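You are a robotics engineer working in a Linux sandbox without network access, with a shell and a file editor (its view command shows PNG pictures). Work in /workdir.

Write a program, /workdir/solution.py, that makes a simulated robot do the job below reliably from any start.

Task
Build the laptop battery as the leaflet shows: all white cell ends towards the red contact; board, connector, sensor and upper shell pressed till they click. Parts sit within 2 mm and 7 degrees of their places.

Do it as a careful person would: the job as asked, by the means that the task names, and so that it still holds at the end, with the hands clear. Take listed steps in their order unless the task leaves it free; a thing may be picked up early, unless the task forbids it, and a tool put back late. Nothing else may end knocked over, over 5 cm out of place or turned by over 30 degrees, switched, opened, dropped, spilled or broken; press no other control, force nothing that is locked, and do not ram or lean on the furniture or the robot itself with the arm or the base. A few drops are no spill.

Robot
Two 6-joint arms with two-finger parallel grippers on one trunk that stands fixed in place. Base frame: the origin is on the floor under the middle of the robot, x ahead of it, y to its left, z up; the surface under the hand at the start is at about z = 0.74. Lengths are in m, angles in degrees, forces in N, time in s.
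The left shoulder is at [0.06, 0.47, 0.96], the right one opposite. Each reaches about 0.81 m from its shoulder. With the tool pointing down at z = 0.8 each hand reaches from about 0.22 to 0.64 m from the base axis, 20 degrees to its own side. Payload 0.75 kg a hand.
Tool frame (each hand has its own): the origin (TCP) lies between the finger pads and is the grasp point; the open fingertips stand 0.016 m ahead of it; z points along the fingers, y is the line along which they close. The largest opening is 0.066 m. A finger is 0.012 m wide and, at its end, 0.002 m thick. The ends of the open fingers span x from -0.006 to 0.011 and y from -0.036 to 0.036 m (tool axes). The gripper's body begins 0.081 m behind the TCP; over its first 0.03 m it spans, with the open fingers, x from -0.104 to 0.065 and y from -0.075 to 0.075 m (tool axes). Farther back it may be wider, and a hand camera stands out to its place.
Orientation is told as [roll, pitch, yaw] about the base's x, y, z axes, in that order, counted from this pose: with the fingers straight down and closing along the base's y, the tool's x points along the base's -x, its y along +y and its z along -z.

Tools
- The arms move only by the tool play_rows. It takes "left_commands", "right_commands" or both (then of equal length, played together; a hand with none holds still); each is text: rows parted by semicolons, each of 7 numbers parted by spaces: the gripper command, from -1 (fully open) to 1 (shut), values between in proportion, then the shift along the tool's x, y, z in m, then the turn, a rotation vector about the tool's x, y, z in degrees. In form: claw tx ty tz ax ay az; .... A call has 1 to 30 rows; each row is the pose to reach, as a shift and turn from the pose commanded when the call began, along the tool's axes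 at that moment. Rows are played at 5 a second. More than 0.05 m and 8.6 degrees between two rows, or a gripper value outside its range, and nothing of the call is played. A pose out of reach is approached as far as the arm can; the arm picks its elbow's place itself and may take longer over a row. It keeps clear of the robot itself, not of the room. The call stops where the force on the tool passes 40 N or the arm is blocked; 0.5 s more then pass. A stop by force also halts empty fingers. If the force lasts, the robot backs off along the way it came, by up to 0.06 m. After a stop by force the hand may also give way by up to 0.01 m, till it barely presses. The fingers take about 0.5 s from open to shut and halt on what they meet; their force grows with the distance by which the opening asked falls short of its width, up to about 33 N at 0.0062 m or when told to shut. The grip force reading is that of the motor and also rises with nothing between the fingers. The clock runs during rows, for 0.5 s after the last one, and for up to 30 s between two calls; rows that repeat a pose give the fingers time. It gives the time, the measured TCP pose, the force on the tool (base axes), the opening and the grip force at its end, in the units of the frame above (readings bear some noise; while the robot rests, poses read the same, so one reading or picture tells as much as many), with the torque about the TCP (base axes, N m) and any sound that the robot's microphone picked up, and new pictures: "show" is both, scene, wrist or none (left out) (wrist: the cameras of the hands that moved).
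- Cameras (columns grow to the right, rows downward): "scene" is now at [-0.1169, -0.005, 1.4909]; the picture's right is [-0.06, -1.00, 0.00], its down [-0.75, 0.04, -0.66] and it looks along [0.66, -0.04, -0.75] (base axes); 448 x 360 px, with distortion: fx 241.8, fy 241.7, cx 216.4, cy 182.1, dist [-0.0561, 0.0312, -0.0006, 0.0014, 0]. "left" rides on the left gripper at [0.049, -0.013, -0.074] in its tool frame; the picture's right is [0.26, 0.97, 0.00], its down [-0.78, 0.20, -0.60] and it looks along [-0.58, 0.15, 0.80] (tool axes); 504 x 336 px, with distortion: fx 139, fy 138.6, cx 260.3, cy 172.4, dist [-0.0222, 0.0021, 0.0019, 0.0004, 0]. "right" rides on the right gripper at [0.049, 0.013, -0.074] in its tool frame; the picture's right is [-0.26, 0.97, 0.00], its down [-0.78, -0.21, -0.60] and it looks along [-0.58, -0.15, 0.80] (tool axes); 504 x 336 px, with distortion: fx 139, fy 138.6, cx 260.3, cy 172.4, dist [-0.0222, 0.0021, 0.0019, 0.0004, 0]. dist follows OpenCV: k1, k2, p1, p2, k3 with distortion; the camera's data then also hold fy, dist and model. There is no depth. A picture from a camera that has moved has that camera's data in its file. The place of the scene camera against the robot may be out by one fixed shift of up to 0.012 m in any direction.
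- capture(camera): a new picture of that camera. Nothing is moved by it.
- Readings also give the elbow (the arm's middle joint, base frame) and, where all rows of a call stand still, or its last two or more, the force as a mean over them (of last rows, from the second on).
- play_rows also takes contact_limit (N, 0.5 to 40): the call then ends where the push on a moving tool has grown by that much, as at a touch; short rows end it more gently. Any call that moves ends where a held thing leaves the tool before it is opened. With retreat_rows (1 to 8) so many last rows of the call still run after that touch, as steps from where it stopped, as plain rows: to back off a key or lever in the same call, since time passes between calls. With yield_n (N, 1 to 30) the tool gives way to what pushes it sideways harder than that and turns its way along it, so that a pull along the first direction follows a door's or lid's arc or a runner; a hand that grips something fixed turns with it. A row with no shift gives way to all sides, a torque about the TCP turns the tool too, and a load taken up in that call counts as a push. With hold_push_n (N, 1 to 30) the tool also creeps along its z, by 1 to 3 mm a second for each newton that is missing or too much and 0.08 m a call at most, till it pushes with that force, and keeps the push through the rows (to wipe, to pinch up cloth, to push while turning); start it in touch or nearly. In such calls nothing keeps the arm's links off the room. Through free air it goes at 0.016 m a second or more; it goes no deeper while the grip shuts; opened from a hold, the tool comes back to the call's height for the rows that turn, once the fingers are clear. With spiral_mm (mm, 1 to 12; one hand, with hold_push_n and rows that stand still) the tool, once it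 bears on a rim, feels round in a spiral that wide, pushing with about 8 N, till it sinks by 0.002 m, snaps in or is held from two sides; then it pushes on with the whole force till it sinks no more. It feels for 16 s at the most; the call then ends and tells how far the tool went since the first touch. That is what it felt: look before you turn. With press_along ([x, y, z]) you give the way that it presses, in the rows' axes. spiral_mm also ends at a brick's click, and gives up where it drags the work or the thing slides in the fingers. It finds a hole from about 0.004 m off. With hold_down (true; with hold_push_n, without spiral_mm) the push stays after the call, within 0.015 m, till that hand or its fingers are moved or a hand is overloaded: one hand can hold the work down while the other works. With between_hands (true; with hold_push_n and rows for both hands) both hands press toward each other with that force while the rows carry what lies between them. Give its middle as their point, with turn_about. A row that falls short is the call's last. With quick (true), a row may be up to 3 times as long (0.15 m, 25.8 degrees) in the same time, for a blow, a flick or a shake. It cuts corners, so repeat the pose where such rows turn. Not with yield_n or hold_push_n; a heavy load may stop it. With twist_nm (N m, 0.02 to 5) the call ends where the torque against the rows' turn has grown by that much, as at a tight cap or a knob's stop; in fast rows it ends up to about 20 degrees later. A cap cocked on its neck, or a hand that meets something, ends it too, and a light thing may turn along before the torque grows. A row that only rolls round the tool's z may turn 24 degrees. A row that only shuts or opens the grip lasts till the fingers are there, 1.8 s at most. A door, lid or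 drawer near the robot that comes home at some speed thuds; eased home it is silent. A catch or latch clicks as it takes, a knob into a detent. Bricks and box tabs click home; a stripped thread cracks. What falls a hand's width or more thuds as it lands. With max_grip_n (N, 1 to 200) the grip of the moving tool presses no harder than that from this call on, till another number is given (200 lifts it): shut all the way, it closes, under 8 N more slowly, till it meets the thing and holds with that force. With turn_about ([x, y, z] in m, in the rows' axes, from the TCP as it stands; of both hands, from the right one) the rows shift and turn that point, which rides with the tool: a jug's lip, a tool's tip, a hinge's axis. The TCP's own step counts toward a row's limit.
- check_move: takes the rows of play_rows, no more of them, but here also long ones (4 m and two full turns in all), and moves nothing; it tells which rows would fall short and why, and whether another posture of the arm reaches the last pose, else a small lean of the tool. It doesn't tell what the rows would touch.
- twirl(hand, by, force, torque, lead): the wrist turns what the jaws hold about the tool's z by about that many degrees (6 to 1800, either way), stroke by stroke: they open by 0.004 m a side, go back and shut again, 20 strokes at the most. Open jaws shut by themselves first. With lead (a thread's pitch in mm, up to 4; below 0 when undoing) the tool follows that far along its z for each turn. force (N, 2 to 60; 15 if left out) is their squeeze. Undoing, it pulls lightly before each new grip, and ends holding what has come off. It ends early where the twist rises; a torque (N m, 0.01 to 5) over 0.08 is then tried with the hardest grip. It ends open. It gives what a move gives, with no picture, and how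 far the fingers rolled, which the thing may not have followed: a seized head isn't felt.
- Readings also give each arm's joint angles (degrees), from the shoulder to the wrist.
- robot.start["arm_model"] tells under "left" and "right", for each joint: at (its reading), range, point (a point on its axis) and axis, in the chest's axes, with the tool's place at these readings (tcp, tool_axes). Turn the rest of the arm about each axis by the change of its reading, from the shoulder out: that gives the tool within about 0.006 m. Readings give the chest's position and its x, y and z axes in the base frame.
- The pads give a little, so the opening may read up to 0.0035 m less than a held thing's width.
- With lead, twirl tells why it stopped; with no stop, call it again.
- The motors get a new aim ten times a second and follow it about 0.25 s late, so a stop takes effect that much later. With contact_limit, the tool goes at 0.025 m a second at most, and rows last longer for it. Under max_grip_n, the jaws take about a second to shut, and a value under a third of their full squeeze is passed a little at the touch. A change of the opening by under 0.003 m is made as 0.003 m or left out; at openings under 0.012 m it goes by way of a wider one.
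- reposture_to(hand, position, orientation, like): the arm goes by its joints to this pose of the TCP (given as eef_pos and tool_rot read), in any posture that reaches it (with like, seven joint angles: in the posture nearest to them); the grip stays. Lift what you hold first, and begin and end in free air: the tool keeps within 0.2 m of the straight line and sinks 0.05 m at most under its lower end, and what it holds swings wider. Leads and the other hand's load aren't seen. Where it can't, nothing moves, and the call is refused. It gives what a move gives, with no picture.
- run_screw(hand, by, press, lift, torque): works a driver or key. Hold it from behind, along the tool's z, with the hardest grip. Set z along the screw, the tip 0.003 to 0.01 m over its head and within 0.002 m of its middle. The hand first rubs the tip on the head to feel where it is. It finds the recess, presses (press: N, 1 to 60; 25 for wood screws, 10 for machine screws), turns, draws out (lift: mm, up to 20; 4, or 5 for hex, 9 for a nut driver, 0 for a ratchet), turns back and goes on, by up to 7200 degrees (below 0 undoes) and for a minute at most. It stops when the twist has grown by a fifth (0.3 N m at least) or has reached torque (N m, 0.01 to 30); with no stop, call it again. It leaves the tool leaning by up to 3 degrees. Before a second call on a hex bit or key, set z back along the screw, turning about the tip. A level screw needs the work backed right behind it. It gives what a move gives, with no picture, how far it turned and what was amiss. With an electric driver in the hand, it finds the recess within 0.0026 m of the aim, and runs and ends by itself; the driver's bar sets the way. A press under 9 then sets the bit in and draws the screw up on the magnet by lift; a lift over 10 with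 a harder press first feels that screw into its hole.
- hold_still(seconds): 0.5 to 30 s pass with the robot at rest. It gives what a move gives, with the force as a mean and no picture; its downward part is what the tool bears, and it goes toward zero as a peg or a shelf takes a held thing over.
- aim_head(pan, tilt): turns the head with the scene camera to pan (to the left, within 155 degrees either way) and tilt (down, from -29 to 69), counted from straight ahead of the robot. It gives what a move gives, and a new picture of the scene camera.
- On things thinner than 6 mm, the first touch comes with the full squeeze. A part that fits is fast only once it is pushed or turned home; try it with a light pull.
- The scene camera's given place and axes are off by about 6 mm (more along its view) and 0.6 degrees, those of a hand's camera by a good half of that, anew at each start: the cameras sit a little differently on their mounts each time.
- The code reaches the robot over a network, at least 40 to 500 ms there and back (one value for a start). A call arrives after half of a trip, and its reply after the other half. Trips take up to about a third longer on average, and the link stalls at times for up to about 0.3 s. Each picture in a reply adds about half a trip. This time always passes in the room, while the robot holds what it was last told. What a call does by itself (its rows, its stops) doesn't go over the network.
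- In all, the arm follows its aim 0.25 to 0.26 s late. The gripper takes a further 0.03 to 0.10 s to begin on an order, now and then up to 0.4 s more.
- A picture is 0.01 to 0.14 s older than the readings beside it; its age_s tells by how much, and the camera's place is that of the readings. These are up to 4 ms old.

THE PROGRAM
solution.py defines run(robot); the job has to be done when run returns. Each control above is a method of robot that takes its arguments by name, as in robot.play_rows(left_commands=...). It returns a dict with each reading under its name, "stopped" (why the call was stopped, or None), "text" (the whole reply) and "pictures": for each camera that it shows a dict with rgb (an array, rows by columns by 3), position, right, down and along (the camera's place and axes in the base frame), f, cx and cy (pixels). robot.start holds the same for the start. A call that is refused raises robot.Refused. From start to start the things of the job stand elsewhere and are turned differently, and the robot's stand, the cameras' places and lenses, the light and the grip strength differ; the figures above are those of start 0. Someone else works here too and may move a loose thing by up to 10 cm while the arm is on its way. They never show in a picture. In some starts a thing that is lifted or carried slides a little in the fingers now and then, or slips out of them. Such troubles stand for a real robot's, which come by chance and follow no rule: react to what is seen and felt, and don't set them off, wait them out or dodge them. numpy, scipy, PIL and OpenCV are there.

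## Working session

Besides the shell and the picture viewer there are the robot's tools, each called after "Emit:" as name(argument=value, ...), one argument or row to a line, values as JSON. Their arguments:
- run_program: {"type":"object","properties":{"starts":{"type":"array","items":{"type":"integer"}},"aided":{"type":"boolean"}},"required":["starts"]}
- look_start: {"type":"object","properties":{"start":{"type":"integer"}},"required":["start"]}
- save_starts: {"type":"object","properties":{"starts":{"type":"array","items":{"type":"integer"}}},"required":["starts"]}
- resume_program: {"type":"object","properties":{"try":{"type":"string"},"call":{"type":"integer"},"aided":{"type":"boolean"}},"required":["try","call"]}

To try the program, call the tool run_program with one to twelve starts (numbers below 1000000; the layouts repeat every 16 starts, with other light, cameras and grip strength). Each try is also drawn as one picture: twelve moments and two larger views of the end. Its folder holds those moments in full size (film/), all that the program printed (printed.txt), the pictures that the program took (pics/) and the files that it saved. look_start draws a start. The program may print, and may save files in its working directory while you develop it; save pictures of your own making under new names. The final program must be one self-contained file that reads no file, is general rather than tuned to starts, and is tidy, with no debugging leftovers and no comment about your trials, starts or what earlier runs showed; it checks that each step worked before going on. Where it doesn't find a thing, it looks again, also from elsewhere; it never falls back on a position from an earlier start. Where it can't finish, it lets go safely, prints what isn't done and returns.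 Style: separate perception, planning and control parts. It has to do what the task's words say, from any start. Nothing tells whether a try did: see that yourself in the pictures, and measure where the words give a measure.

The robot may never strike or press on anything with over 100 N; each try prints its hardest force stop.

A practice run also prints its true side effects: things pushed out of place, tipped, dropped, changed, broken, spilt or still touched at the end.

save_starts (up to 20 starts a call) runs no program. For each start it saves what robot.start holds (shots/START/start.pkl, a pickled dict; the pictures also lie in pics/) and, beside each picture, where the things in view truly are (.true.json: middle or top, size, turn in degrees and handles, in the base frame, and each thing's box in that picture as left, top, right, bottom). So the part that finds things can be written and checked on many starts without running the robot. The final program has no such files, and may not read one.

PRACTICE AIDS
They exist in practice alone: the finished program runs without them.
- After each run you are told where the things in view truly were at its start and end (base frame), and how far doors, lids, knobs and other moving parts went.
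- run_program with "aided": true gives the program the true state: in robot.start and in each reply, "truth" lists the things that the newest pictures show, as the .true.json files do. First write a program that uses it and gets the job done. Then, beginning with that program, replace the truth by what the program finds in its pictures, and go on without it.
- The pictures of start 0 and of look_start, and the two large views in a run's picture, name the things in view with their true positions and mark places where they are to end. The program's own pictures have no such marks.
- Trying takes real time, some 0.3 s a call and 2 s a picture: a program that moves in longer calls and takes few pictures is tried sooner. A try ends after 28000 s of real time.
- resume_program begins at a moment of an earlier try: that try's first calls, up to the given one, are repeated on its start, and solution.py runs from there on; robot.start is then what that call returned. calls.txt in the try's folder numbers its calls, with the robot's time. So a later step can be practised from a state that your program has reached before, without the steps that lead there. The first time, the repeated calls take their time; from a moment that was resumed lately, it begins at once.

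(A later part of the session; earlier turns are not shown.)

```bash
cd /workdir && cat src/d_detect.py src/d_find.py
```

```text
# ======================================================================================
# Perception: finding things anywhere on the table
# ======================================================================================

def level(xs, ys, z):
    return np.stack(np.broadcast_arrays(xs[:, None], ys, z), -1)


def sample(view, image, points):
    """What an image that goes with the view holds at a grid of points; zero outside it."""
    points = apply(inv(view.pose), points)
    pixels = np.where(points[..., 2:] > 0.3 * np.abs(points).max(-1, keepdims=True), view.pixels(points), -9)
    return cv2.remap(image, pixels.astype(np.float32), None, cv2.INTER_LINEAR)


def tones(rgb):
    """Two colour ratios and, with less weight, the brightness."""
    logs = np.log(np.asarray(rgb, np.float32) + 12)
    return np.stack([logs[..., 0] - logs[..., 1], logs[..., 2] - logs[..., 1], 0.8 * logs.mean(-1)], -1)


def nearness(seen, colour):
    """From 0 to 1: how near tones are to a colour, told against the colour of the table."""
    own = tones(colour)
    width = 0.4 * np.linalg.norm(own - tones(TABLE_TONE))
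    return np.exp(-((seen - own) ** 2).sum(-1) / (2 * width ** 2)).astype(np.float32)


def table_gain(view, shell):
    """The factors that give the table round the shell its usual colour."""
    colours = sample(view, view.rgb, apply(shell, level(np.arange(-170, 170, 5.0), np.arange(-420, 280, 5.0), 0.0)))
    colours = colours[colours.mean(-1) > 70]
    return TABLE_TONE / np.median(colours, 0) if len(colours) > 300 else np.ones(3)


def likeness(view, body, others=(), slack=0.0):
    """How much a body, shifted by up to `slack` mm, brings the expected tones nearer to the
    picture: as a sum over pixels and as a share. None where too little of it shows."""
    shape, T = body
    corners = apply(inv(view.pose) @ T, np.concatenate(shape.corners))
    pixels = view.pixels(corners).clip(0, (view.width, view.height))
    if corners[:, 2].mean() < 30 or view.inside(pixels).mean() < 0.5 and np.ptp(pixels, axis=0).min() < 60:
        return None
    step = np.ptp(pixels, axis=0).max() // 90 + 1
    pad = int(round(slack * view.lens[0, 0] / corners[:, 2].mean() / step))
    low = np.floor(pixels.min(0) - 4 * step)
    size = np.ceil((pixels.max(0) - low) / step + 4).astype(int)
    grid = low + step * (np.stack(np.meshgrid(*map(np.arange, 2 * size)), -1) / 2 - 0.25)
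    rays, eye, fine = view.rays(grid), view.pose[:3, 3], grid.shape[:2]
    (depth, colour), (behind, backdrop) = cast([body], eye, rays), cast(others, eye, rays)
    shown = (depth < behind) & view.inside(grid, 0).ravel()
    if shown.sum() < max(24, 0.3 * np.isfinite(depth).sum()):
        return None
    window = cv2.warpAffine(cv2.GaussianBlur(view.rgb, (0, 0), 0.4 * step) if step > 1 else view.rgb,
                            np.c_[step * np.eye(2), low - step * pad], tuple(size + 2 * pad),
                            flags=cv2.WARP_INVERSE_MAP | cv2.INTER_LINEAR, borderMode=cv2.BORDER_REPLICATE)

    def coarse(values):
        values = cv2.GaussianBlur(np.float32(values).reshape(*fine, -1), (0, 0), 1.5)
        return cv2.resize(values, tuple(size), interpolation=cv2.INTER_AREA)

    near = cv2.dilate(coarse(shown), np.ones((7, 7))) > 0.2
    bare = near & (coarse(np.isfinite(depth) | np.isfinite(behind)) < 0.05)
    if bare.any():
        backdrop[np.isinf(behind)] = np.median(window[pad:pad + size[1], pad:pad + size[0]][bare], 0)
    with_it, without = (tones(coarse(c))[near] for c in (np.where(shown[:, None], colour, backdrop), backdrop))
    seen = np.lib.stride_tricks.sliding_window_view(tones(window), near.shape + (3,))[:, :, 0]
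    seen = seen[:, :, near].reshape(-1, *with_it.shape)
    misfit, plain = (((seen - expected) ** 2).sum((1, 2)) for expected in (with_it, without))
    best = (plain - misfit).argmax()
    return (plain[best] - misfit[best]) * step ** 2, 1 - misfit[best] / plain[best]


def pins_seen(view, T, others):
    """How much a picture speaks for a connector's pins being on the side that its pose says:
    their stripes are looked for on both sides."""
    eye, along, total = view.pose[:3, 3], np.arange(-14, 14.1, 0.5), 0.0
    for side in 1, -1:
        points = apply(T, level(np.array([-1.0, 0, 1]), along, side * CONNECTOR.half[2]))
        facing = side * T[:3, 2] @ unit(eye - points[1].mean(0))
        pixels = view.project(points[1])
        shown = view.inside(pixels) & (cast(others, eye, points[1] - eye)[0] > 1)
        period = PIN_PITCH * np.linalg.norm(np.diff(pixels, axis=0), axis=1).mean() / 0.5
        if facing > 0.4 and shown.sum() > 24 and period > 3.8:
            colours = np.log(sample(view, view.rgb, points).mean(0)[shown] + 12)
            warmth = colours[:, 0] - colours[:, 2]
            warmth -= np.polyval(np.polyfit(along[shown], warmth, 2), along[shown])
            swing_seen = 2 * abs(warmth @ np.exp(2j * np.pi * along[shown] / PIN_PITCH)) / shown.sum()
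            share = swing_seen / (0.3 * np.exp(-16 / period ** 2))
            note("  pins side %d facing %.2f shown %d period %.1f swing %.3f share %.2f" % (side, facing, shown.sum(), period, swing_seen, share))  #dev
            total += side * np.clip(3 * share - 1, -1, 1) * facing * shown.mean() * period
    return total


def window_seen(view, T, others):
    """How much a picture speaks for the upper shell's dark window being where its pose says."""
    eye, points = view.pose[:3, 3], apply(T, level(np.array([20.5, 22.5]), np.arange(-67, -42, 2.0), LID.half[2]))
    tone = sample(view, view.rgb, points).mean(-1).ravel()
    shown = (tone > 0) & (cast(others, eye, points.reshape(-1, 3) - eye, -2.0)[0] > 1)
    if shown.any(): note("  window %.0f shown %.2f" % (np.median(tone[shown]), shown.mean()))  #dev
    return 120 * np.clip((75 - tone[shown]) / 20, -1, 1).sum() / len(tone)


def find_shell(view):
    """The pose of the lower shell by its looks from above, and how well they match."""
    step, eye = 3.0, view.pose[:3, 3]
    xs, ys = np.arange(180, 820, step), np.arange(-620, 620, step)
    plan = sample(view, view.rgb, level(xs, ys, TABLE_Z + 5))
    patch = level(np.arange(-49, 50, 1.0), np.arange(-139, 140, 1.0), TABLE_Z + 5)
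    best = -1.0, None
    for yaw in (0, -6, 6, 180):
        rays = (patch + 450 * X - eye).reshape(-1, 3)
        T = shift(450, 0, TABLE_Z) @ turn(Z, yaw)
        looks = cast([(SHELL, T), (NEST, T)], eye, rays)[1].reshape(patch.shape).astype(np.float32)
        looks = cv2.resize(cv2.GaussianBlur(looks, (0, 0), 3), None, fx=1 / step, fy=1 / step, interpolation=cv2.INTER_AREA)
        _, score, _, (column, row) = cv2.minMaxLoc(cv2.matchTemplate(plan, looks, cv2.TM_CCOEFF_NORMED))
        if score > best[0]:
            best = score, shift(xs[row] + 48, ys[column] + 138, TABLE_Z) @ turn(Z, yaw)
    return best


class Survey:
    """Pictures of the table from many places, taken together. Known bodies are left out of
    account; those of the backdrop may have something lying on them."""

    STEP = 2.5
    XS, YS = np.arange(200, 800, STEP), np.arange(-600, 600, STEP)

    def __init__(self, views, known, backdrop=()):
        self.views, self.known, self.backdrop = views, known, list(backdrop)
        self.open = [self.open_pixels(view, view.hand + known) for view in views]
        self.tones = [tones(view.rgb) for view in views]
        self.on_rest = cv2.blur(np.float32(self.plan(PINK, level(self.XS, self.YS, TABLE_Z + 6)) > 0.25), (17, 17))

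    @staticmethod
    def open_pixels(view, bodies):
        """1 where a picture shows none of the bodies."""
        grid = np.stack(np.meshgrid(np.arange(1, view.width, 3), np.arange(1, view.height, 3)), -1)
        free = np.isinf(cast(bodies, view.pose[:3, 3], view.rays(grid))[0]).reshape(grid.shape[:2])
        return cv2.resize(cv2.erode(np.float32(free), np.ones((3, 3))), (view.width, view.height))

    def sharpness(self, view, points):
        """Pixels for each square mm of table at these points."""
        rays = points - view.pose[:3, 3]
        return view.lens[0, 0] ** 2 * np.abs(rays[..., 2]) / np.linalg.norm(rays, axis=-1) ** 3

    def plan(self, colour, points):
        """How much the pictures together show a colour at a grid of points."""
        total, weight = 0.0, 0.01
        for view, seen, free in zip(self.views, self.tones, self.open):
            trust = np.minimum(self.sharpness(view, points), 0.15) * sample(view, free, points)
            total, weight = total + trust * sample(view, nearness(seen, colour), points), weight + trust
        return np.float32(total / weight)

    def marks(self, mark, count, liking):
        """The likeliest places of a mark, as poses, and how much each is on a rest."""
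        points, half = level(self.XS, self.YS, TABLE_Z + mark.height), np.array([mark.width, mark.length]) / 2
        plan, yaws, scores = self.plan(mark.colour, points), np.arange(0, 180, 6), []
        span = np.arange(-int(half[1] / self.STEP) - 8, int(half[1] / self.STEP) + 9) * self.STEP
        for yaw in yaws:
            local = apply(turn(Z, -yaw), level(span, span, 0.0))[..., :2]

            def mean(centre, size):
                box = np.clip(0.5 - (np.abs(local - centre) - size).max(-1) / self.STEP, 0, 1)
                return cv2.filter2D(plan, -1, np.float32(box / box.sum()))

            flanks = [mean(side * (half + 7) * axis, np.where(axis, 3, half)) for axis in np.eye(2) for side in (-1, 1)]
            scores.append(mean(0, half) - 0.5 * np.max(flanks, 0) - 0.6 * np.mean(flanks, 0))
        best, yaw = np.max(scores, 0), yaws[np.argmax(scores, 0)]
        best *= np.exp(3 * liking(points, self.on_rest))
        for _ in range(count):
            cell = np.unravel_index(best.argmax(), best.shape)
            spot = shift(points[cell]) @ turn(Z, yaw[cell])
            yield spot, float(self.on_rest[cell])
            best[(np.abs(apply(inv(spot), points)[..., :2]) < half * (1, 1.5) + (6, 0)).all(-1)] = -1

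    def judge(self, kind, mark, spot, grounds):
        """The share of the pictures' tones that a part at a spot explains at best, and its pose."""
        point = spot[None, None, :3, 3]
        worth = [float((self.sharpness(view, point) * sample(view, free, point))[0, 0])
                 for view, free in zip(self.views, self.open)]
        views = [self.views[k] for k in np.argsort(worth)[::-1][:3] if worth[k] > 0]
        best = -1.0, spot
        for rest, ground in itertools.product(mark.rests, grounds):
            T = spot @ rest @ shift(np.negative(mark.middle))
            T[2, 3] = TABLE_Z + ground + np.abs(T[2, :3]) @ kind.half
            shares = [likeness(view, (kind.shape, T), view.hand + self.known + self.backdrop, 6) for view in views]
            shares = [share[1] for share in shares if share]
            if shares and np.median(shares) > best[0]:
                best = np.median(shares), T
        return best

    def find(self, kind, mark, count, liking):
        """Scores and poses of things that may be parts of a kind; liking(points, on_rest) adds to the score."""
        for spot, on_rest in self.marks(mark, count, liking):
            in_shell = any(shape.clearance(apply(inv(T), np.r_[spot[:2, 3], TABLE_Z])) < 0.1 for shape, T in self.backdrop)
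            grounds = (FLOOR, RIM) if in_shell else (REST_HEIGHT * min(1, 2.5 * on_rest),)
            share, T = self.judge(kind, mark, spot, grounds)
            yield share + liking(spot[:3, 3], on_rest), T

    def clutter(self, parts):
        """What else is on the table. Space is free over bare table and where pictures look through
        it at bare table. That makes thin things too low, and wide ones that hide nothing too high."""
        plain = [(np.abs(seen - tones(TABLE_TONE)) < (0.09, 0.09, 0.2)).all(-1) * free
                 for seen, free in zip(self.tones, self.open)]
        pink = [np.float32(nearness(seen, PINK) > 0.3) * free for seen, free in zip(self.tones, self.open)]
        bare = list(map(np.maximum, plain, pink))

        def share(images, height):
            points = level(Clutter.XS, Clutter.YS, TABLE_Z + height)
            shown, seen = (sum(map(sample, self.views, each, itertools.repeat(points))) for each in (images, self.open))
            return shown / (seen + 0.1)

        known = np.any([shape.clearance(apply(inv(T), level(Clutter.XS, Clutter.YS, T[2, 3]))) < 18
                        for shape, T in parts], 0)
        low = share(bare, 3) > 0.35
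        standing, heights = ~low & ~known & (np.cumsum(low, 0) > 2), np.zeros(low.shape, np.float32)
        flat = cv2.erode(np.uint8(standing & (np.cumsum(low[::-1], 0)[::-1] > 12)), np.ones((15, 15)))
        flat = cv2.dilate(flat, np.ones((25, 25))) > 0
        for height in range(10, 130, 8):
            points = level(Clutter.XS, Clutter.YS, TABLE_Z + height)
            through = [cv2.erode(sample(view, image, points), np.ones((3, 3))) for view, image in zip(self.views, bare)]
            standing &= cv2.erode(share(bare, height), np.ones((3, 3))) < 0.35
            heights[standing & (np.max(through, 0) < 0.9)] = 1.2 * height + 10
            standing &= ~flat
        rests = cv2.morphologyEx(np.uint8(share(pink, REST_HEIGHT) > 0.4), cv2.MORPH_CLOSE, np.ones((9, 9))) > 0
        return Clutter(heights, known | (share(plain, 3) > 0.45), rests)


class Clutter:
    """Maps of how high other things may stand on the table, of how much of it is bare, and of the rests.
    Posts, which stand alone and are easily tipped, are told from the others."""

    STEP = 6.0
    XS, YS = np.arange(200, 800, STEP), np.arange(-600, 600, STEP)

    def __init__(self, heights, bare, rests):
        _, labels, stats, _ = cv2.connectedComponentsWithStats(np.uint8(heights > 0), connectivity=4)
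        alone = stats[labels, cv2.CC_STAT_AREA] < 80
        self.posts, self.others = self.sloped(heights * alone), self.sloped(heights * ~alone)
        self.room = cv2.distanceTransform(np.uint8(bare & ~rests), cv2.DIST_L2, 3) * self.STEP
        self.ground = TABLE_Z + REST_HEIGHT * cv2.blur(np.float32(rests), (3, 3))

    def sloped(self, heights):
        heights = cv2.dilate(heights, np.ones((3, 3)))
        for _ in range(12):
            heights = np.maximum(heights, cv2.dilate(heights, np.ones((3, 3))) - 2 * self.STEP)
        return heights

    def at(self, image, points):
        cells = np.rint((points[..., :2] - (self.XS[0], self.YS[0])) / self.STEP).astype(int)
        return image[cells[..., 0].clip(0, len(self.XS) - 1), cells[..., 1].clip(0, len(self.YS) - 1)]

    def depth(self, points):
        """How deep each set of points reaches into what may stand there; posts count most."""
        posts, others = (np.where(heights > 0, TABLE_Z + heights - points[..., 2], 0).max(-1).clip(0)
                         for heights in (self.at(self.posts, points), self.at(self.others, points)))
        return posts + 0.3 * others

    def cost(self, tips, body):
        """For a stack of hands: what it costs to have the fingertips in a rest and the body in other things."""
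        sunk = (self.at(self.ground, tips) - tips[..., 2].clip(TABLE_Z)).max(-1).clip(0)
        return 0.35 * sunk ** 2 + 0.3 * self.depth(body)
# ======================================================================================
# Perception: what is known of the things on the table
# ======================================================================================

class Part:
    """One part: loose, held by an arm, or seated in the lower shell."""

    def __init__(self, kind, T):
        self.kind, self.lying = kind, T
        self.holder = self.in_hand = self.width = None
        self.place, self.confirmed, self.shaky = None, False, False
        self.tries = self.regrasps = self.presses = 0
        self.doubt()

    def doubt(self):
        """Leave it open which way round it is."""
        self.twins, self.evidence = self.kind.twins, np.zeros(len(self.kind.twins))

    @property
    def undecided(self):
        return len(self.twins) > 1 and np.ptp(self.evidence) < 6

    @property
    def pose(self):
        return self.holder.tool @ self.in_hand if self.holder else self.lying

    def at_rest(self):
        """Its pose, no deeper in the table than a hand may be out; contacts and the upper shell never lie askew."""
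        kind, T = self.kind, self.lying
        if kind in (*CONTACTS, LID):
            up = T[:3, np.abs(T[2, :3]).argmax()]
            T = about(shift(T[:3, 3]), to_vector(swing(up * np.sign(up[2]), Z))) @ T
        low = T[2, 3] - (kind.half[0] if kind is CELL else kind.half[np.abs(T[2, :3]).argmax()])
        return shift(max(TABLE_Z - 1.3 - low, 0) * Z) @ T

    def toppled(self):
        """How it would lie after falling to either side, if it stands on a narrow side."""
        T, half = self.at_rest(), self.kind.half
        if self.kind in (CELL, LID) or abs(T[2, 0]) > 0.5:
            return []
        height, across = np.abs(T[2, :3]) @ half, unit(T[:3, 0] * (1, 1, 0))
        foot = shift(T[:3, 3] - height * Z)
        return [about(foot @ shift(k * half[0] * across), np.r_[0, 0, 0, 90 * k * np.cross(Z, across)]) @ T for k in (-1, 1)]

    def reframe(self, spin):
        """Give the part other axes, as one of its symmetries allows."""
        self.lying = self.lying @ spin
        if self.holder:
            self.in_hand = self.in_hand @ spin

    def grasped(self, arm, width):
        """The shutting fingers bring the part in line with themselves."""
        T = inv(arm.tool) @ self.lying
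        axes = T[:3, :3]
        if self.kind is CELL:
            across = unit(Y - axes[:, 1] * axes[1, 1])
        else:
            across = axes[:, np.abs(axes[1]).argmax()]
        T = about(shift(T[:3, 3]), to_vector(swing(across * np.sign(across[1]), Y))) @ T
        T[1, 3] = 0
        self.holder, self.in_hand, self.width, self.confirmed = arm, T, width, True
        self.tries = self.presses = 0

    def released(self):
        self.lying, self.holder, self.shaky = self.pose, None, True

    @property
    def dropped(self):
        return self.holder.gap < (0.5 if self.kind is BOARD else 0.45 * self.width)


class Sighting(collections.namedtuple("Sighting", "kind pose share agreement twins evidence")):
    """A fitted pose, how well tones and edges bear it out, and which other ways round the part may be."""

    @property
    def seen(self):
        if self.kind is LID:
            return self.agreement > 0.3
        return self.share > 0.15 or self.share > -0.3 and self.agreement > 0.15

    @property
    def score(self):
        return self.share + 2 * self.agreement


def calibrate_camera(arm, views):
    """Find how the camera truly sits on the hand, from the fingers in its pictures."""
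    def sight(view):
        return view, lambda x: fingers(view.pose @ inv(arm.mount @ from_vector(x)), view.gap), ()

    fit = Fit([sight(view) for view in views], [3, 3, 9, 0.35, 0.35, 0.35]).search().search((1.6, 0.8), 300).refine()
    trace_fit("mount " + arm.side, fit)  #dev
    arm.mount = arm.mount @ from_vector(fit.x)


class Bench:
    """The lower shell in its nest, which all positions are told against, the parts and the rest."""

    def __init__(self):
        self.shell, self.play, self.clutter = None, np.zeros(3), None
        self.parts, self.decoys, self.last_seen = [], [], {}

    def seat(self, place):
        return self.shell @ place

    def seat_part(self, part, place):
        part.place, part.lying = place, self.seat(place)

    def nest(self, play):
        return self.shell @ from_vector([play[0], play[1], 0, 0, 0, play[2]])

    def in_shell(self, part):
        return (np.abs(apply(inv(self.shell), part.pose[:3, 3])[:2]) < (36, 125)).all()

    def solids(self, but=None):
        """What stands in the way of a hand; the shell is told in full for a part that lies in it."""
        fine = but and not but.holder and self.in_shell(but)
        shell = [(SHELL, self.shell), (NEST, self.shell)] if fine else [(SHELL_SOLID, self.shell)]
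        return shell + [(TRUNK, UPRIGHT)] + [(part.kind.solid, part.lying) for part in self.parts
                                             if part is not but and not part.holder]

    def around(self, view, but=None):
        """The bodies that may hide something in a hand's picture, or lie behind it."""
        return view.hand + [(part.kind.shape, part.pose) for part in self.parts if part is not but]

    def liking(self, kind, laid_out, points, on_rest):
        """How likely a part is at some points: near the shell, near where it was, and contacts on their rest."""
        def beyond(spot, radius):
            return (np.linalg.norm((points - spot)[..., :2], axis=-1) - radius).clip(0) / 200

        lost = [beyond(spot, 120).clip(max=0.3) for spot in self.last_seen.get(kind, [])]
        return 0.4 * on_rest * (laid_out and kind in CONTACTS) - beyond(self.shell[:3, 3], 370) - (np.min(lost, 0) if lost else 0)

    def take_stock(self, views, kinds, laid_out):
        """Find the parts that are missing in the list; things that were mistaken for one count less."""
        listed = [(part.kind.shape, part.pose) for part in self.parts]
        survey = Survey(views, listed + [(SHELL_SOLID, self.shell)]) if laid_out else Survey(
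            views, listed, [(SHELL, self.shell), (NEST, self.nest(self.play))])
        for kind in kinds:
            missing, liking = len(kind.places) - len(self.of_kind(kind)), functools.partial(self.liking, kind, laid_out)
            found = [(score - 0.2 * sum(k is kind and distance(T, D)[0] < 15 for k, D in self.decoys), T)
                     for mark in kind.marks[:1 if laid_out else 2] if missing
                     for score, T in survey.find(kind, mark, missing + 5, liking)]
            found.sort(key=lambda one: -one[0])
            note("found", kind.name, [(round(s, 2), *T[:3, 3].round()) for s, T in found[:missing + 4]])  #dev
            for score, T in found:
                others = self.of_kind(kind)
                if score > 0.1 and len(others) < len(kind.places) and all(distance(T, one.pose)[0] > 14 for one in others):
                    self.parts.append(Part(kind, T))
                    self.parts[-1].confirmed, self.parts[-1].shaky = laid_out, not laid_out
        self.clutter = self.clutter or survey.clutter(self.solids())

    def count_seated(self, views):
        """Strike off the parts whose colour is not seen in their places, and tell whether all are there."""
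        survey, count = Survey(views, []), len(self.parts)
        for part in [part for part in self.parts if part.place is not None and part.kind not in CONTACTS]:
            half = part.kind.half
            top = apply(part.lying, level(np.linspace(-3, 3, 7), np.linspace(-0.6, 0.6, 9) * half[1], half[2] - 1))
            shown = survey.plan(part.kind.marks[0].colour, top).mean(1).max()
            note("inspect", part.kind.name, "%.2f" % shown)  #dev
            if shown < 0.1:
                self.lose(part)
        return len(self.parts) == count

    def of_kind(self, kind):
        return [part for part in self.parts if part.kind is kind]

    def register(self, view, wide=False):
        """Correct an arm's calibration by the shell and its nest in one of its pictures."""
        arm = view.arm
        tool, doubt = arm.place(view).tool, arm.calibration.doubt()

        def place(x):
            back = about(tool, -doubt @ x[:6])
            return [(SHELL, back @ self.shell), (NEST, back @ self.nest(self.play + x[6:]))]

        fit = Fit([(view, place, self.around(view))], [1] * 6 + [0.3, 0.3, 0.1], reach=330.0 if wide else 240.0)
        if wide:
            fit.search((6.0, 3.0, 1.6), 4000)
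        fit.search((1.6, 0.8), 300).refine()
        trace_fit("shell " + arm.side, fit)  #dev
        if fit.agreement < 0.2 or fit.length < 300:
            return False
        found = np.linalg.solve(doubt, to_vector(inv(from_vector(-doubt @ fit.x[:6]))))
        floor = np.linalg.inv(doubt) * 0.05
        covariance = np.linalg.inv(np.eye(6) + np.linalg.inv(4 * fit.covariance[:6, :6] + floor @ floor.T))
        arm.calibration.learn(found, covariance)
        self.play = (self.play + fit.x[6:]).clip(-1.5, 1.5)
        arm.place(view)
        return True

    def follow(self, part, views, spread, bodies, tag):
        """Fit bodies(x, twin), of which the first is the part, and weigh which way round it is."""
        def fitted(twin, x=None):
            sights = [(view, lambda x: bodies(x, twin), self.around(view, part) + [(SHELL, self.shell)])
                      for view in views]
            fit = Fit(sights, spread, x)
            (fit.search(swarm=600) if x is None else fit).refine()
            body, *beside = bodies(fit.x, twin)
            evidence, share = likeness(views[-1], body, beside + sights[-1][2], 0.7) or (0.0, 0.0)
            if part.kind is CONNECTOR:
                evidence = pins_seen(views[-1], body[1], beside + sights[-1][2])
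            elif part.kind is LID:
                evidence = window_seen(views[-1], body[1], beside + sights[-1][2])
            elif part.kind is CELL:
                evidence = 600 * fit.agreement + 120 * share
            return fit, body[1], evidence, share

        fits = [fitted(UPRIGHT)]
        fits += [fitted(twin, None if part.kind is CELL else fits[0][0].x) for twin in part.twins[1:]]
        evidence = part.evidence + [evidence for _, _, evidence, _ in fits]
        order = np.argsort(-evidence, kind="stable")
        order = order[evidence[order] > evidence.max() - 150]
        fit, T, _, share = fits[order[0]]
        trace_fit("%s %s" % (tag, part.kind.name), fit, "share %.2f" % share, evidence - evidence.max())  #dev
        found = Sighting(part.kind, T, share, fit.agreement, inv(part.twins[order[0]]) @ part.twins[order], evidence[order])
        trace_case(self, part, views, spread, bodies, tag, T, found.seen)  #dev
        return found

    def locate(self, part, views, spread):
        """Fit a part that lies free to pictures of it, and tell whether it is there.
        It may have fallen over, and a long one may have been pushed along its length."""
        if part.kind in (*CONTACTS, LID) and not self.in_shell(part):
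            spread = np.minimum(spread, (20, 20, 2.5, 1, 1, 20))

        def fitted(start, spread):
            return self.follow(part, views, spread, lambda x, twin: [
                (part.kind.shape, about(shift(start[:3, 3]), x) @ start @ twin)], "lying")

        found = fitted(part.at_rest(), spread)
        if found.score < 1.7 and part.kind.half[1] > 30 and spread[0] > 5 and (part.kind is LID or not self.in_shell(part)):
            step, count = min(0.4 * part.kind.half[1], 25), 3 if part.kind is LID else 2
            pushed = max((fitted(part.at_rest() @ shift(0, k * step, 0), spread) for k in range(-count, count + 1) if k),
                         key=lambda sighting: sighting.score)
            found = pushed if pushed.score > found.score + 0.2 and pushed.agreement > found.agreement else found
        for start in part.toppled() if part.shaky and not self.in_shell(part) else ():
            fallen = fitted(start, (6, 6, 2.5, 1, 1, 10))
            if fallen.share > 0.3 and fallen.agreement > found.agreement and fallen.score > found.score + 0.1:
                found = fallen
        if found.seen:
            part.lying, part.twins, part.evidence, part.shaky = found.pose, found.twins, found.evidence, False
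            part.lying = part.lying if self.in_shell(part) else part.at_rest()
        return found.seen

    def locate_held(self, part, view, spread):
        """Fit the way in which a part sits in the fingers; the spread is told at their tips."""
        def bodies(x, twin):
            return [(part.kind.shape, view.tool @ about(TIP, x) @ part.in_hand @ twin)]

        found = self.follow(part, [view], spread, bodies, "held")
        part.in_hand, part.twins, part.evidence = inv(view.tool) @ found.pose, found.twins, found.evidence

    def locate_offered(self, part, views, spread):
        """Where the taking arm, by its own calibration, sees a part that the other hand holds."""
        start = part.lying

        def bodies(x, twin):
            T = about(shift(start[:3, 3]), x[:6]) @ start
            return [(part.kind.shape, T @ twin)] + fingers(T @ inv(about(TIP, x[6:]) @ part.in_hand), part.holder.gap + 1)

        found = self.follow(part, views, np.r_[spread, 0.7, 0.3, 0.7, 2, 2, 1], bodies, "offered")
        part.lying, part.twins, part.evidence = found.pose, found.twins, found.evidence
        part.in_hand = part.in_hand @ min(part.kind.twins, key=lambda twin: distance(start @ twin, part.lying)[1])

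    def lose(self, part):
        """Strike a part from the list: it is not where or what it was thought to be."""
        if part.holder or part.confirmed:
            self.last_seen.setdefault(part.kind, []).insert(0, part.pose[:3, 3])
        self.decoys += [] if part.holder else [(part.kind, part.lying)]
        self.parts.remove(part)
        part.holder = None

    def offset(self, part, place):
        """How far the ends of a part are from where they belong: aside, along and up."""
        seat = self.seat(place)
        ends = np.outer((-1, 1), part.kind.half[1] * Y)
        offsets = [apply(inv(seat) @ part.pose @ spin, ends) - ends for spin in part.kind.alike[:2]]
        return min(offsets, key=np.linalg.norm)
```

```bash
cd /workdir && cat src/h_handle.py src/j_job.py
```

```text
# ======================================================================================
# Control: looking round, and handling parts
# ======================================================================================

class Rig:
    """Both arms and the bench, with the moves through free air and the looks at the table."""

    def __init__(self, robot):
        self.robot, self.bench, self.ear = robot, Bench(), Ear()
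        self.arms = [Arm(robot, side, self.ear) for side in ("left", "right")]
        self.planner = Planner(self.bench, self.arms)

    def travel(self, arm, goal, **how):
        return arm.run(self.planner.route(arm, goal), **how)

    @staticmethod
    def parked(arm):
        return pointing([300, 380 * arm.sign, 1000], -30 * arm.sign)

    def park(self, arm):
        if distance(arm.tool, self.parked(arm))[0] > 40:
            self.travel(arm, self.parked(arm))

    def make_way(self, arm):
        self.park(self.planner.other(arm))

    def scene(self):
        return View(self.robot.capture(camera="scene")["pictures"]["scene"])

    def get_ready(self):
        """Find the lower shell, learn how the hands and their cameras truly sit, and find the parts."""
        bench = self.bench
        for arm in self.arms:
            self.park(arm)
        scene = self.scene()
        score, bench.shell = find_shell(scene)
        for pan in 0, 25, -25:
            if score < 0.6:
                scene = View(self.robot.aim_head(pan=pan, tilt=52)["pictures"]["scene"])
                score, bench.shell = find_shell(scene)
        if score < 0.6:
            raise Trouble("the lower shell is not to be seen")
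        scene.rgb *= table_gain(scene, bench.shell)
        views = []
        for arm in self.arms:
            wide = self.look_over(arm)
            arm.gain = np.median([table_gain(view, bench.shell) for view in wide], 0)
            for view in wide:
                view.rgb *= arm.gain
            views += wide + self.calibrate(arm)
            self.park(arm)
        bench.take_stock([view.arm.place(view) for view in views] + [scene], KINDS, True)

    def look_over(self, arm):
        spots = (320, 400), (480, 400), (470, 170), (320, 90)
        return [self.travel(arm, pointing([x, y * arm.sign, 950]), show=True) for x, y in spots]

    def calibrate(self, arm):
        views = []
        for seed in range(3):
            fresh = []
            for goal, opening in zip(self.planner.sights(arm, seed), (OPEN, OPEN, 36, OPEN, 36)):
                arm.opening = opening
                fresh.append(self.travel(arm, goal, show=True))
            calibrate_camera(arm, fresh[:4])
            views += fresh
            missed = [view for k, view in enumerate(fresh) if not self.bench.register(view, k < 3)]
            if sum(not self.bench.register(view) for view in missed) <= 1:
                note("calibrated", arm.side, arm.calibration.x[:15])  #dev
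                return views
        raise Trouble("the %s hand's camera does not make out the lower shell" % arm.side)

    def search(self, kind, everywhere):
        """Look closely where a part was last seen and, if need be, over the whole table."""
        bench, views, spots = self.bench, [], self.bench.last_seen.get(kind, [])[:1]
        for arm in self.arms:
            goals = [goal for spot in spots for goal in self.planner.closer_sights(arm, spot)]
            if goals or everywhere or not spots:
                self.make_way(arm)
                arm.opening = OPEN
                views += [self.travel(arm, goal, show=True) for goal in goals]
                views += self.look_over(arm) if everywhere or not spots else []
                self.park(arm)
        scene = self.scene()
        scene.rgb *= table_gain(scene, bench.shell)
        bench.take_stock(views + [scene], [kind], False)

    def inspect(self):
        """Look the lower shell over from close by, and tell whether no part has gone from it."""
        arm, views = self.arms[0 if self.bench.shell[1, 3] > 0 else 1], []
        self.make_way(arm)
        arm.opening = OPEN
        for goal in self.planner.sights(arm, 0)[1:4]:
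            views.append(self.travel(arm, goal, show=True))
            self.bench.register(views[-1])
        return self.bench.count_seated(views)


class Handler:
    """Picks parts up, passes them on and sets them down. A step ends early, with nothing amiss,
    where a closer look shows that it has to be planned anew."""

    ROUGH, NEAR = np.array([6, 6, 4, 5, 5, 7.0]), np.array([2, 2, 2, 1.5, 1.5, 2])
    SLIPPED = np.array([1.5, 0.3, 1.0, 2, 3.5, 1.2])

    def __init__(self, rig):
        self.rig, self.bench, self.planner = rig, rig.bench, rig.planner

    def watch(self, part, view, spread=SLIPPED):
        """See that a part is still in the hand, and how."""
        if part.dropped:
            raise Trouble("the %s has slipped out" % part.kind.name)
        self.bench.locate_held(part, view, spread)

    def sight(self, part, views, spread):
        if not self.bench.locate(part, views, spread):
            self.bench.lose(part)
            raise Trouble("the %s is not where it was seen" % part.kind.name)

    def close_on(self, part, grasp):
        """The last of the way to a part, and the grip."""
        arm, goal = grasp.arm, part.lying @ grasp.tool
        part.tries, part.shaky = part.tries + 1, True
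        arm.settle(drawn_back(goal, 11), 1.0)
        arm.move(goal, 5, free=False)
        arm.settle(goal, 1.2, tries=2, free=False)
        miss = arm.miss(goal)
        note("at the grasp", arm.side, miss)  #dev
        if np.linalg.norm(miss) > 4.5:
            raise Trouble("the fingers do not get to the %s" % part.kind.name)
        if miss[2] < -0.8 and not part.holder:
            arm.relax()
        arm.grip(0, 5)
        note("gap %.1f of %.1f" % (arm.gap, grasp.width))  #dev
        if not max(0.45 * grasp.width, grasp.width - 4) < arm.gap < grasp.width + 0.5:
            raise Trouble("the fingers have not got the %s" % part.kind.name)
        part.grasped(arm, grasp.width)

    def look_for_pins(self, part, arm):
        """Look at the connector from the side till it is plain which edge has the pins."""
        for goal in self.planner.side_sights(arm, part):
            if part.undecided:
                arm.opening = OPEN
                self.sight(part, [self.rig.travel(arm, goal, show=True)], self.ROUGH)

    def come_to(self, part, grasp):
        """Bring the open fingers up to a part, and tell whether the grasp still fits it."""
        arm, planned = grasp.arm, part.lying
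        if part.kind is CONNECTOR and part.undecided:
            self.look_for_pins(part, arm)
            if distance(planned, part.lying)[1] > 25:
                return False
        arm.opening = max(spread_for(grasp.width), 30)
        views = [self.rig.travel(arm, drawn_back(part.lying @ grasp.tool, 45), show=True)]
        self.sight(part, views, self.ROUGH)
        tips = apply(part.lying @ grasp.tool, finger_cloud(arm.opening))
        for other in self.bench.parts:
            if other is not part and other.place is None and clearance(tips, [(other.kind.solid, other.lying)]) < 8:
                self.bench.locate(other, views, self.ROUGH / 2)
        if distance(planned, part.lying)[1] > 25 or np.isinf(
                self.planner.stand_cost(arm, part.lying @ grasp.tool[None], spread_for(grasp.width), part, 0.3)[0]):
            return False
        arm.opening, planned = spread_for(grasp.width), part.lying
        views.append(arm.move(drawn_back(planned @ grasp.tool, 15), 15, show=True))
        self.sight(part, views, self.NEAR)
        return distance(planned, part.lying)[1] < 25

    def pick(self, part, grasp):
        if part.tries > 4:
            self.bench.lose(part)
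            raise Trouble("the %s cannot be picked up" % part.kind.name)
        part.tries += 1
        self.planner.tried.append(part.lying @ grasp.tool)
        self.rig.make_way(grasp.arm)
        if self.come_to(part, grasp):
            self.close_on(part, grasp)
        self.planner.tried.pop()
        if part.holder:
            self.watch(part, grasp.arm.move(shift(0, 0, 24) @ grasp.arm.tool, 8, show=True))

    def hand_over(self, part, giving, taking):
        giver, taker, planned = giving.arm, taking.arm, part.in_hand
        self.rig.park(taker)
        self.watch(part, self.rig.travel(giver, self.planner.meeting(giving, taking) @ giving.tool, show=True))
        if np.greater(distance(planned, part.in_hand), (3, 8)).any():
            return
        part.lying, taker.opening = part.pose, max(spread_for(taking.width), 30)
        self.rig.travel(taker, drawn_back(part.lying @ taking.tool, 70))
        views = []
        for way, spread in (38, [4, 4, 4, 2, 2, 2]), (13, [2, 2, 2, 1.5, 1.5, 1.5]):
            views.append(taker.move(drawn_back(part.lying @ taking.tool, way), 15, show=True))
            self.bench.locate_offered(part, views, spread)
            if distance(planned, part.in_hand)[1] > 45:
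                return taker.move(drawn_back(taker.tool, 60))
            taker.opening = spread_for(taking.width)
        part.regrasps += 1
        self.close_on(part, taking)
        giver.grip(spread_for(giving.width))
        giver.move(drawn_back(giver.tool, 55), 12)
        self.rig.park(giver)
        self.watch(part, taker.grip(0, 0, show=True))

    def let_go(self, part):
        """Ease off without lifting, open the fingers, draw them off and see where the part stays."""
        arm = part.holder
        if part.kind is CELL:
            arm.relax()
        else:
            arm.bear(arm.tool, -1.5 * Z, 1)
        part.released()
        arm.grip(loosened(part.kind, part.width))
        arm.move(drawn_back(arm.tool, 12), 4, free=False)
        arm.opening = max(arm.opening, 30)
        return arm.move(drawn_back(arm.tool, 16), 8, show=True)

    def set_down(self, part, taking=None):
        arm = part.holder
        spot = self.planner.stopover(part, Grasp(arm, inv(part.in_hand), part.width), taking)[1]
        if spot is None:
            raise Trouble("there is no room for the %s" % part.kind.name)
        self.rig.make_way(arm)
        self.watch(part, self.rig.travel(arm, shift(0, 0, 22) @ spot @ inv(part.in_hand), show=True))
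        spot = min((spot @ twin for twin in part.kind.twins), key=lambda T: distance(T, part.pose)[1])
        arm.move(shift(0, 0, 4) @ spot @ inv(part.in_hand), 8)
        arm.bear(spot @ inv(part.in_hand), -2.5 * Z, 4)
        part.regrasps += 1
        self.sight(part, [self.let_go(part)], self.NEAR)

    def touch(self, arm, tool):
        """Bring shut fingertips down on something, and give the pose in which they bear on it."""
        arm.settle(shift(0, 0, 7) @ tool, 1.0)
        for depth in 1.5, 4, 7:
            arm.move(shift(0, 0, -depth) @ tool, 3, free=False)
            if arm.miss(shift(0, 0, -depth) @ tool)[2] < -1.2:
                break
        return arm.tool

    def lift_off(self, arm):
        arm.relax()
        arm.move(shift(0, 0, 14) @ arm.tool, 5, free=False)
        arm.opening = 36
        return arm.move(drawn_back(arm.tool, 20), 10, show=True)

    def pull_nearer(self, part):
        """Hook the fingertips behind a part that is too far away to be gripped, and draw it nearer."""
        plan = self.planner.pull(part)
        if not plan:
            self.bench.lose(part)
            raise Trouble("the %s is out of reach" % part.kind.name)
        arm, tool, way, moved = plan
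        note("pull", arm.side, tool[:3, 3], tool[:3, 2], way)  #dev
        self.rig.make_way(arm)
        planned, arm.opening = part.lying, 36
        self.sight(part, [self.rig.travel(arm, drawn_back(shift(0, 0, 12) @ tool, 35), show=True)], self.ROUGH)
        if np.greater(distance(planned, part.lying), (8, 10)).any():
            return
        tool, arm.opening = part.lying @ inv(planned) @ tool, 0
        arm.move(shift(0, 0, 12) @ tool, 12)
        arm.settle(shift(0, 0, 9) @ tool, 1.5)
        arm.move(shift(0, 0, -3) @ tool, 3, free=False)
        arm.bear(shift(way - 4 * Z) @ tool, unit(way) - 0.5 * Z, 18)
        note("pulled", arm.miss(shift(way) @ tool))  #dev
        part.lying = moved
        arm.move(shift(-4 * unit(way)) @ arm.tool, 2, free=False)
        self.sight(part, [self.lift_off(arm)], 1.5 * self.ROUGH)
# ======================================================================================
# The job
# ======================================================================================

class Job:
    """Takes the steps of the leaflet in their order, each till its part is seen in place."""

    MOVES, SEARCHES, DEAR = 24, 4, 12.0

    def __init__(self, robot):
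        self.rig = Rig(robot)
        self.bench, self.planner, self.hands = self.rig.bench, self.rig.planner, Fitter(self.rig)
        self.steps = [(kind, place) for kind in KINDS for place in kind.places]

    def done(self, place):
        return any(part.place is place for part in self.bench.parts)

    def loose(self, kind):
        return [part for part in self.bench.parts if part.kind is kind and part.place is None]

    def fill(self, kind, place):
        searches = pulls = 0
        self.rig.ear.clicked = False
        for _ in range(self.MOVES):
            trace_move(self)  #dev
            try:
                parts = self.loose(kind)
                held = [part for part in parts if part.holder]
                started = [part for part in parts if not part.holder and self.hands.is_started(part, place)]
                if not parts:
                    searches += 1
                    if searches > self.SEARCHES:
                        return
                    self.rig.search(kind, searches > 1)
                elif started:
                    self.hands.press_home(started[0], place)
                else:
                    near = [part for part in parts if np.abs(self.bench.offset(part, place)).max() < 40]
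                    plans = [(*self.planner.holds(part, place), part) for part in held or near or parts]
                    cost, series, part = min(plans, key=lambda plan: plan[0])
                    note("plan", kind.name, "%.1f" % cost, series and [(g.arm.side, g.in_air) for g in series], part.pose[:3, 3])  #dev
                    if not held and (series is None or cost > self.DEAR and pulls < 2 and kind is not CELL):
                        pulls += 1
                        self.hands.pull_nearer(part)
                    else:
                        self.advance(part, place, series)
            except Trouble as trouble:
                note("TROUBLE", trouble)  #dev
                self.recover()
            if self.done(place):
                return

    def advance(self, part, place, series):
        if not part.holder:
            self.hands.pick(part, series[0])
        elif series is None:
            self.hands.set_down(part)
        elif len(series) == 1:
            self.hands.put_in(part, place)
        elif series[1].in_air:
            self.hands.hand_over(part, *series[:2])
        else:
            self.hands.set_down(part, series[1])

    def recover(self):
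        """After trouble: notice what has been dropped, and get the hands clear of things, empty ones first."""
        for part in [part for part in self.bench.parts if part.holder and part.dropped]:
            self.bench.lose(part)
        holders = [part.holder for part in self.bench.parts]
        for arm in sorted(self.rig.arms, key=lambda arm: arm in holders):
            try:
                if arm in holders:
                    arm.move(shift(0, 0, 20) @ arm.tool, 5, free=False)
                elif distance(arm.tool, self.rig.parked(arm))[0] > 40:
                    arm.grip(min(arm.gap + 8, OPEN) if arm.gap > 0.5 and arm.opening == 0 else arm.opening)
                    arm.move(drawn_back(arm.tool, 40), 8, free=False)
            except Trouble:
                pass

    def mend(self):
        """If a catch has been heard to let go, press again on the parts that have one, the nearest first."""
        ear, parts = self.rig.ear, [part for part in self.bench.parts if part.kind.catch and part.place is not None]
        spots = [(part, along) for part in parts for along in ((0, -30, 30) if part.kind is BOARD else (0,))]
        spots.sort(key=lambda spot: np.linalg.norm(apply(spot[0].lying, spot[1] * Y) - ear.popped_at))
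        for part, along in spots:
            if ear.caught < len(parts):
                note("MEND", part.kind.name, along)  #dev
                ear.clicked = False
                try:
                    self.hands.press_on(part, along)
                except Trouble:
                    self.recover()
                self.bench.seat_part(part, part.place)
        ear.caught = len(parts)

    def work(self):
        """Before the upper shell hides them, it is seen that all the parts are still in their places."""
        self.rig.get_ready()
        for _ in range(3):
            self.take_steps(self.steps[:-1])
            if self.rig.inspect():
                return self.take_steps(self.steps[-1:])
        raise Trouble("the parts do not stay in their places")

    def take_steps(self, steps):
        for kind, place in steps:
            if not self.done(place):
                trace_step(self, kind, place)  #dev
                self.fill(kind, place)
                if not self.done(place):
                    raise Trouble("the %s could not be fitted" % kind.name)
                self.mend()

    def clear_away(self):
        """Set down what is still held, and take the hands away."""
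        for _ in range(3):
            try:
                for part in [part for part in self.bench.parts if part.holder]:
                    self.hands.set_down(part)
                for arm in self.rig.arms:
                    self.rig.park(arm)
                return
            except Trouble:
                self.recover()


def run(robot):
    job = Job(robot)
    trace_start(job)  #dev
    try:
        job.work()
    except Trouble as trouble:
        print("Stopped: %s." % trouble)
    job.clear_away()
    left = [kind.name for kind, place in job.steps if not job.done(place)]
    print("Not done: %s." % ", ".join(left) if left else "The battery is built.")
    trace_end()  #dev
```

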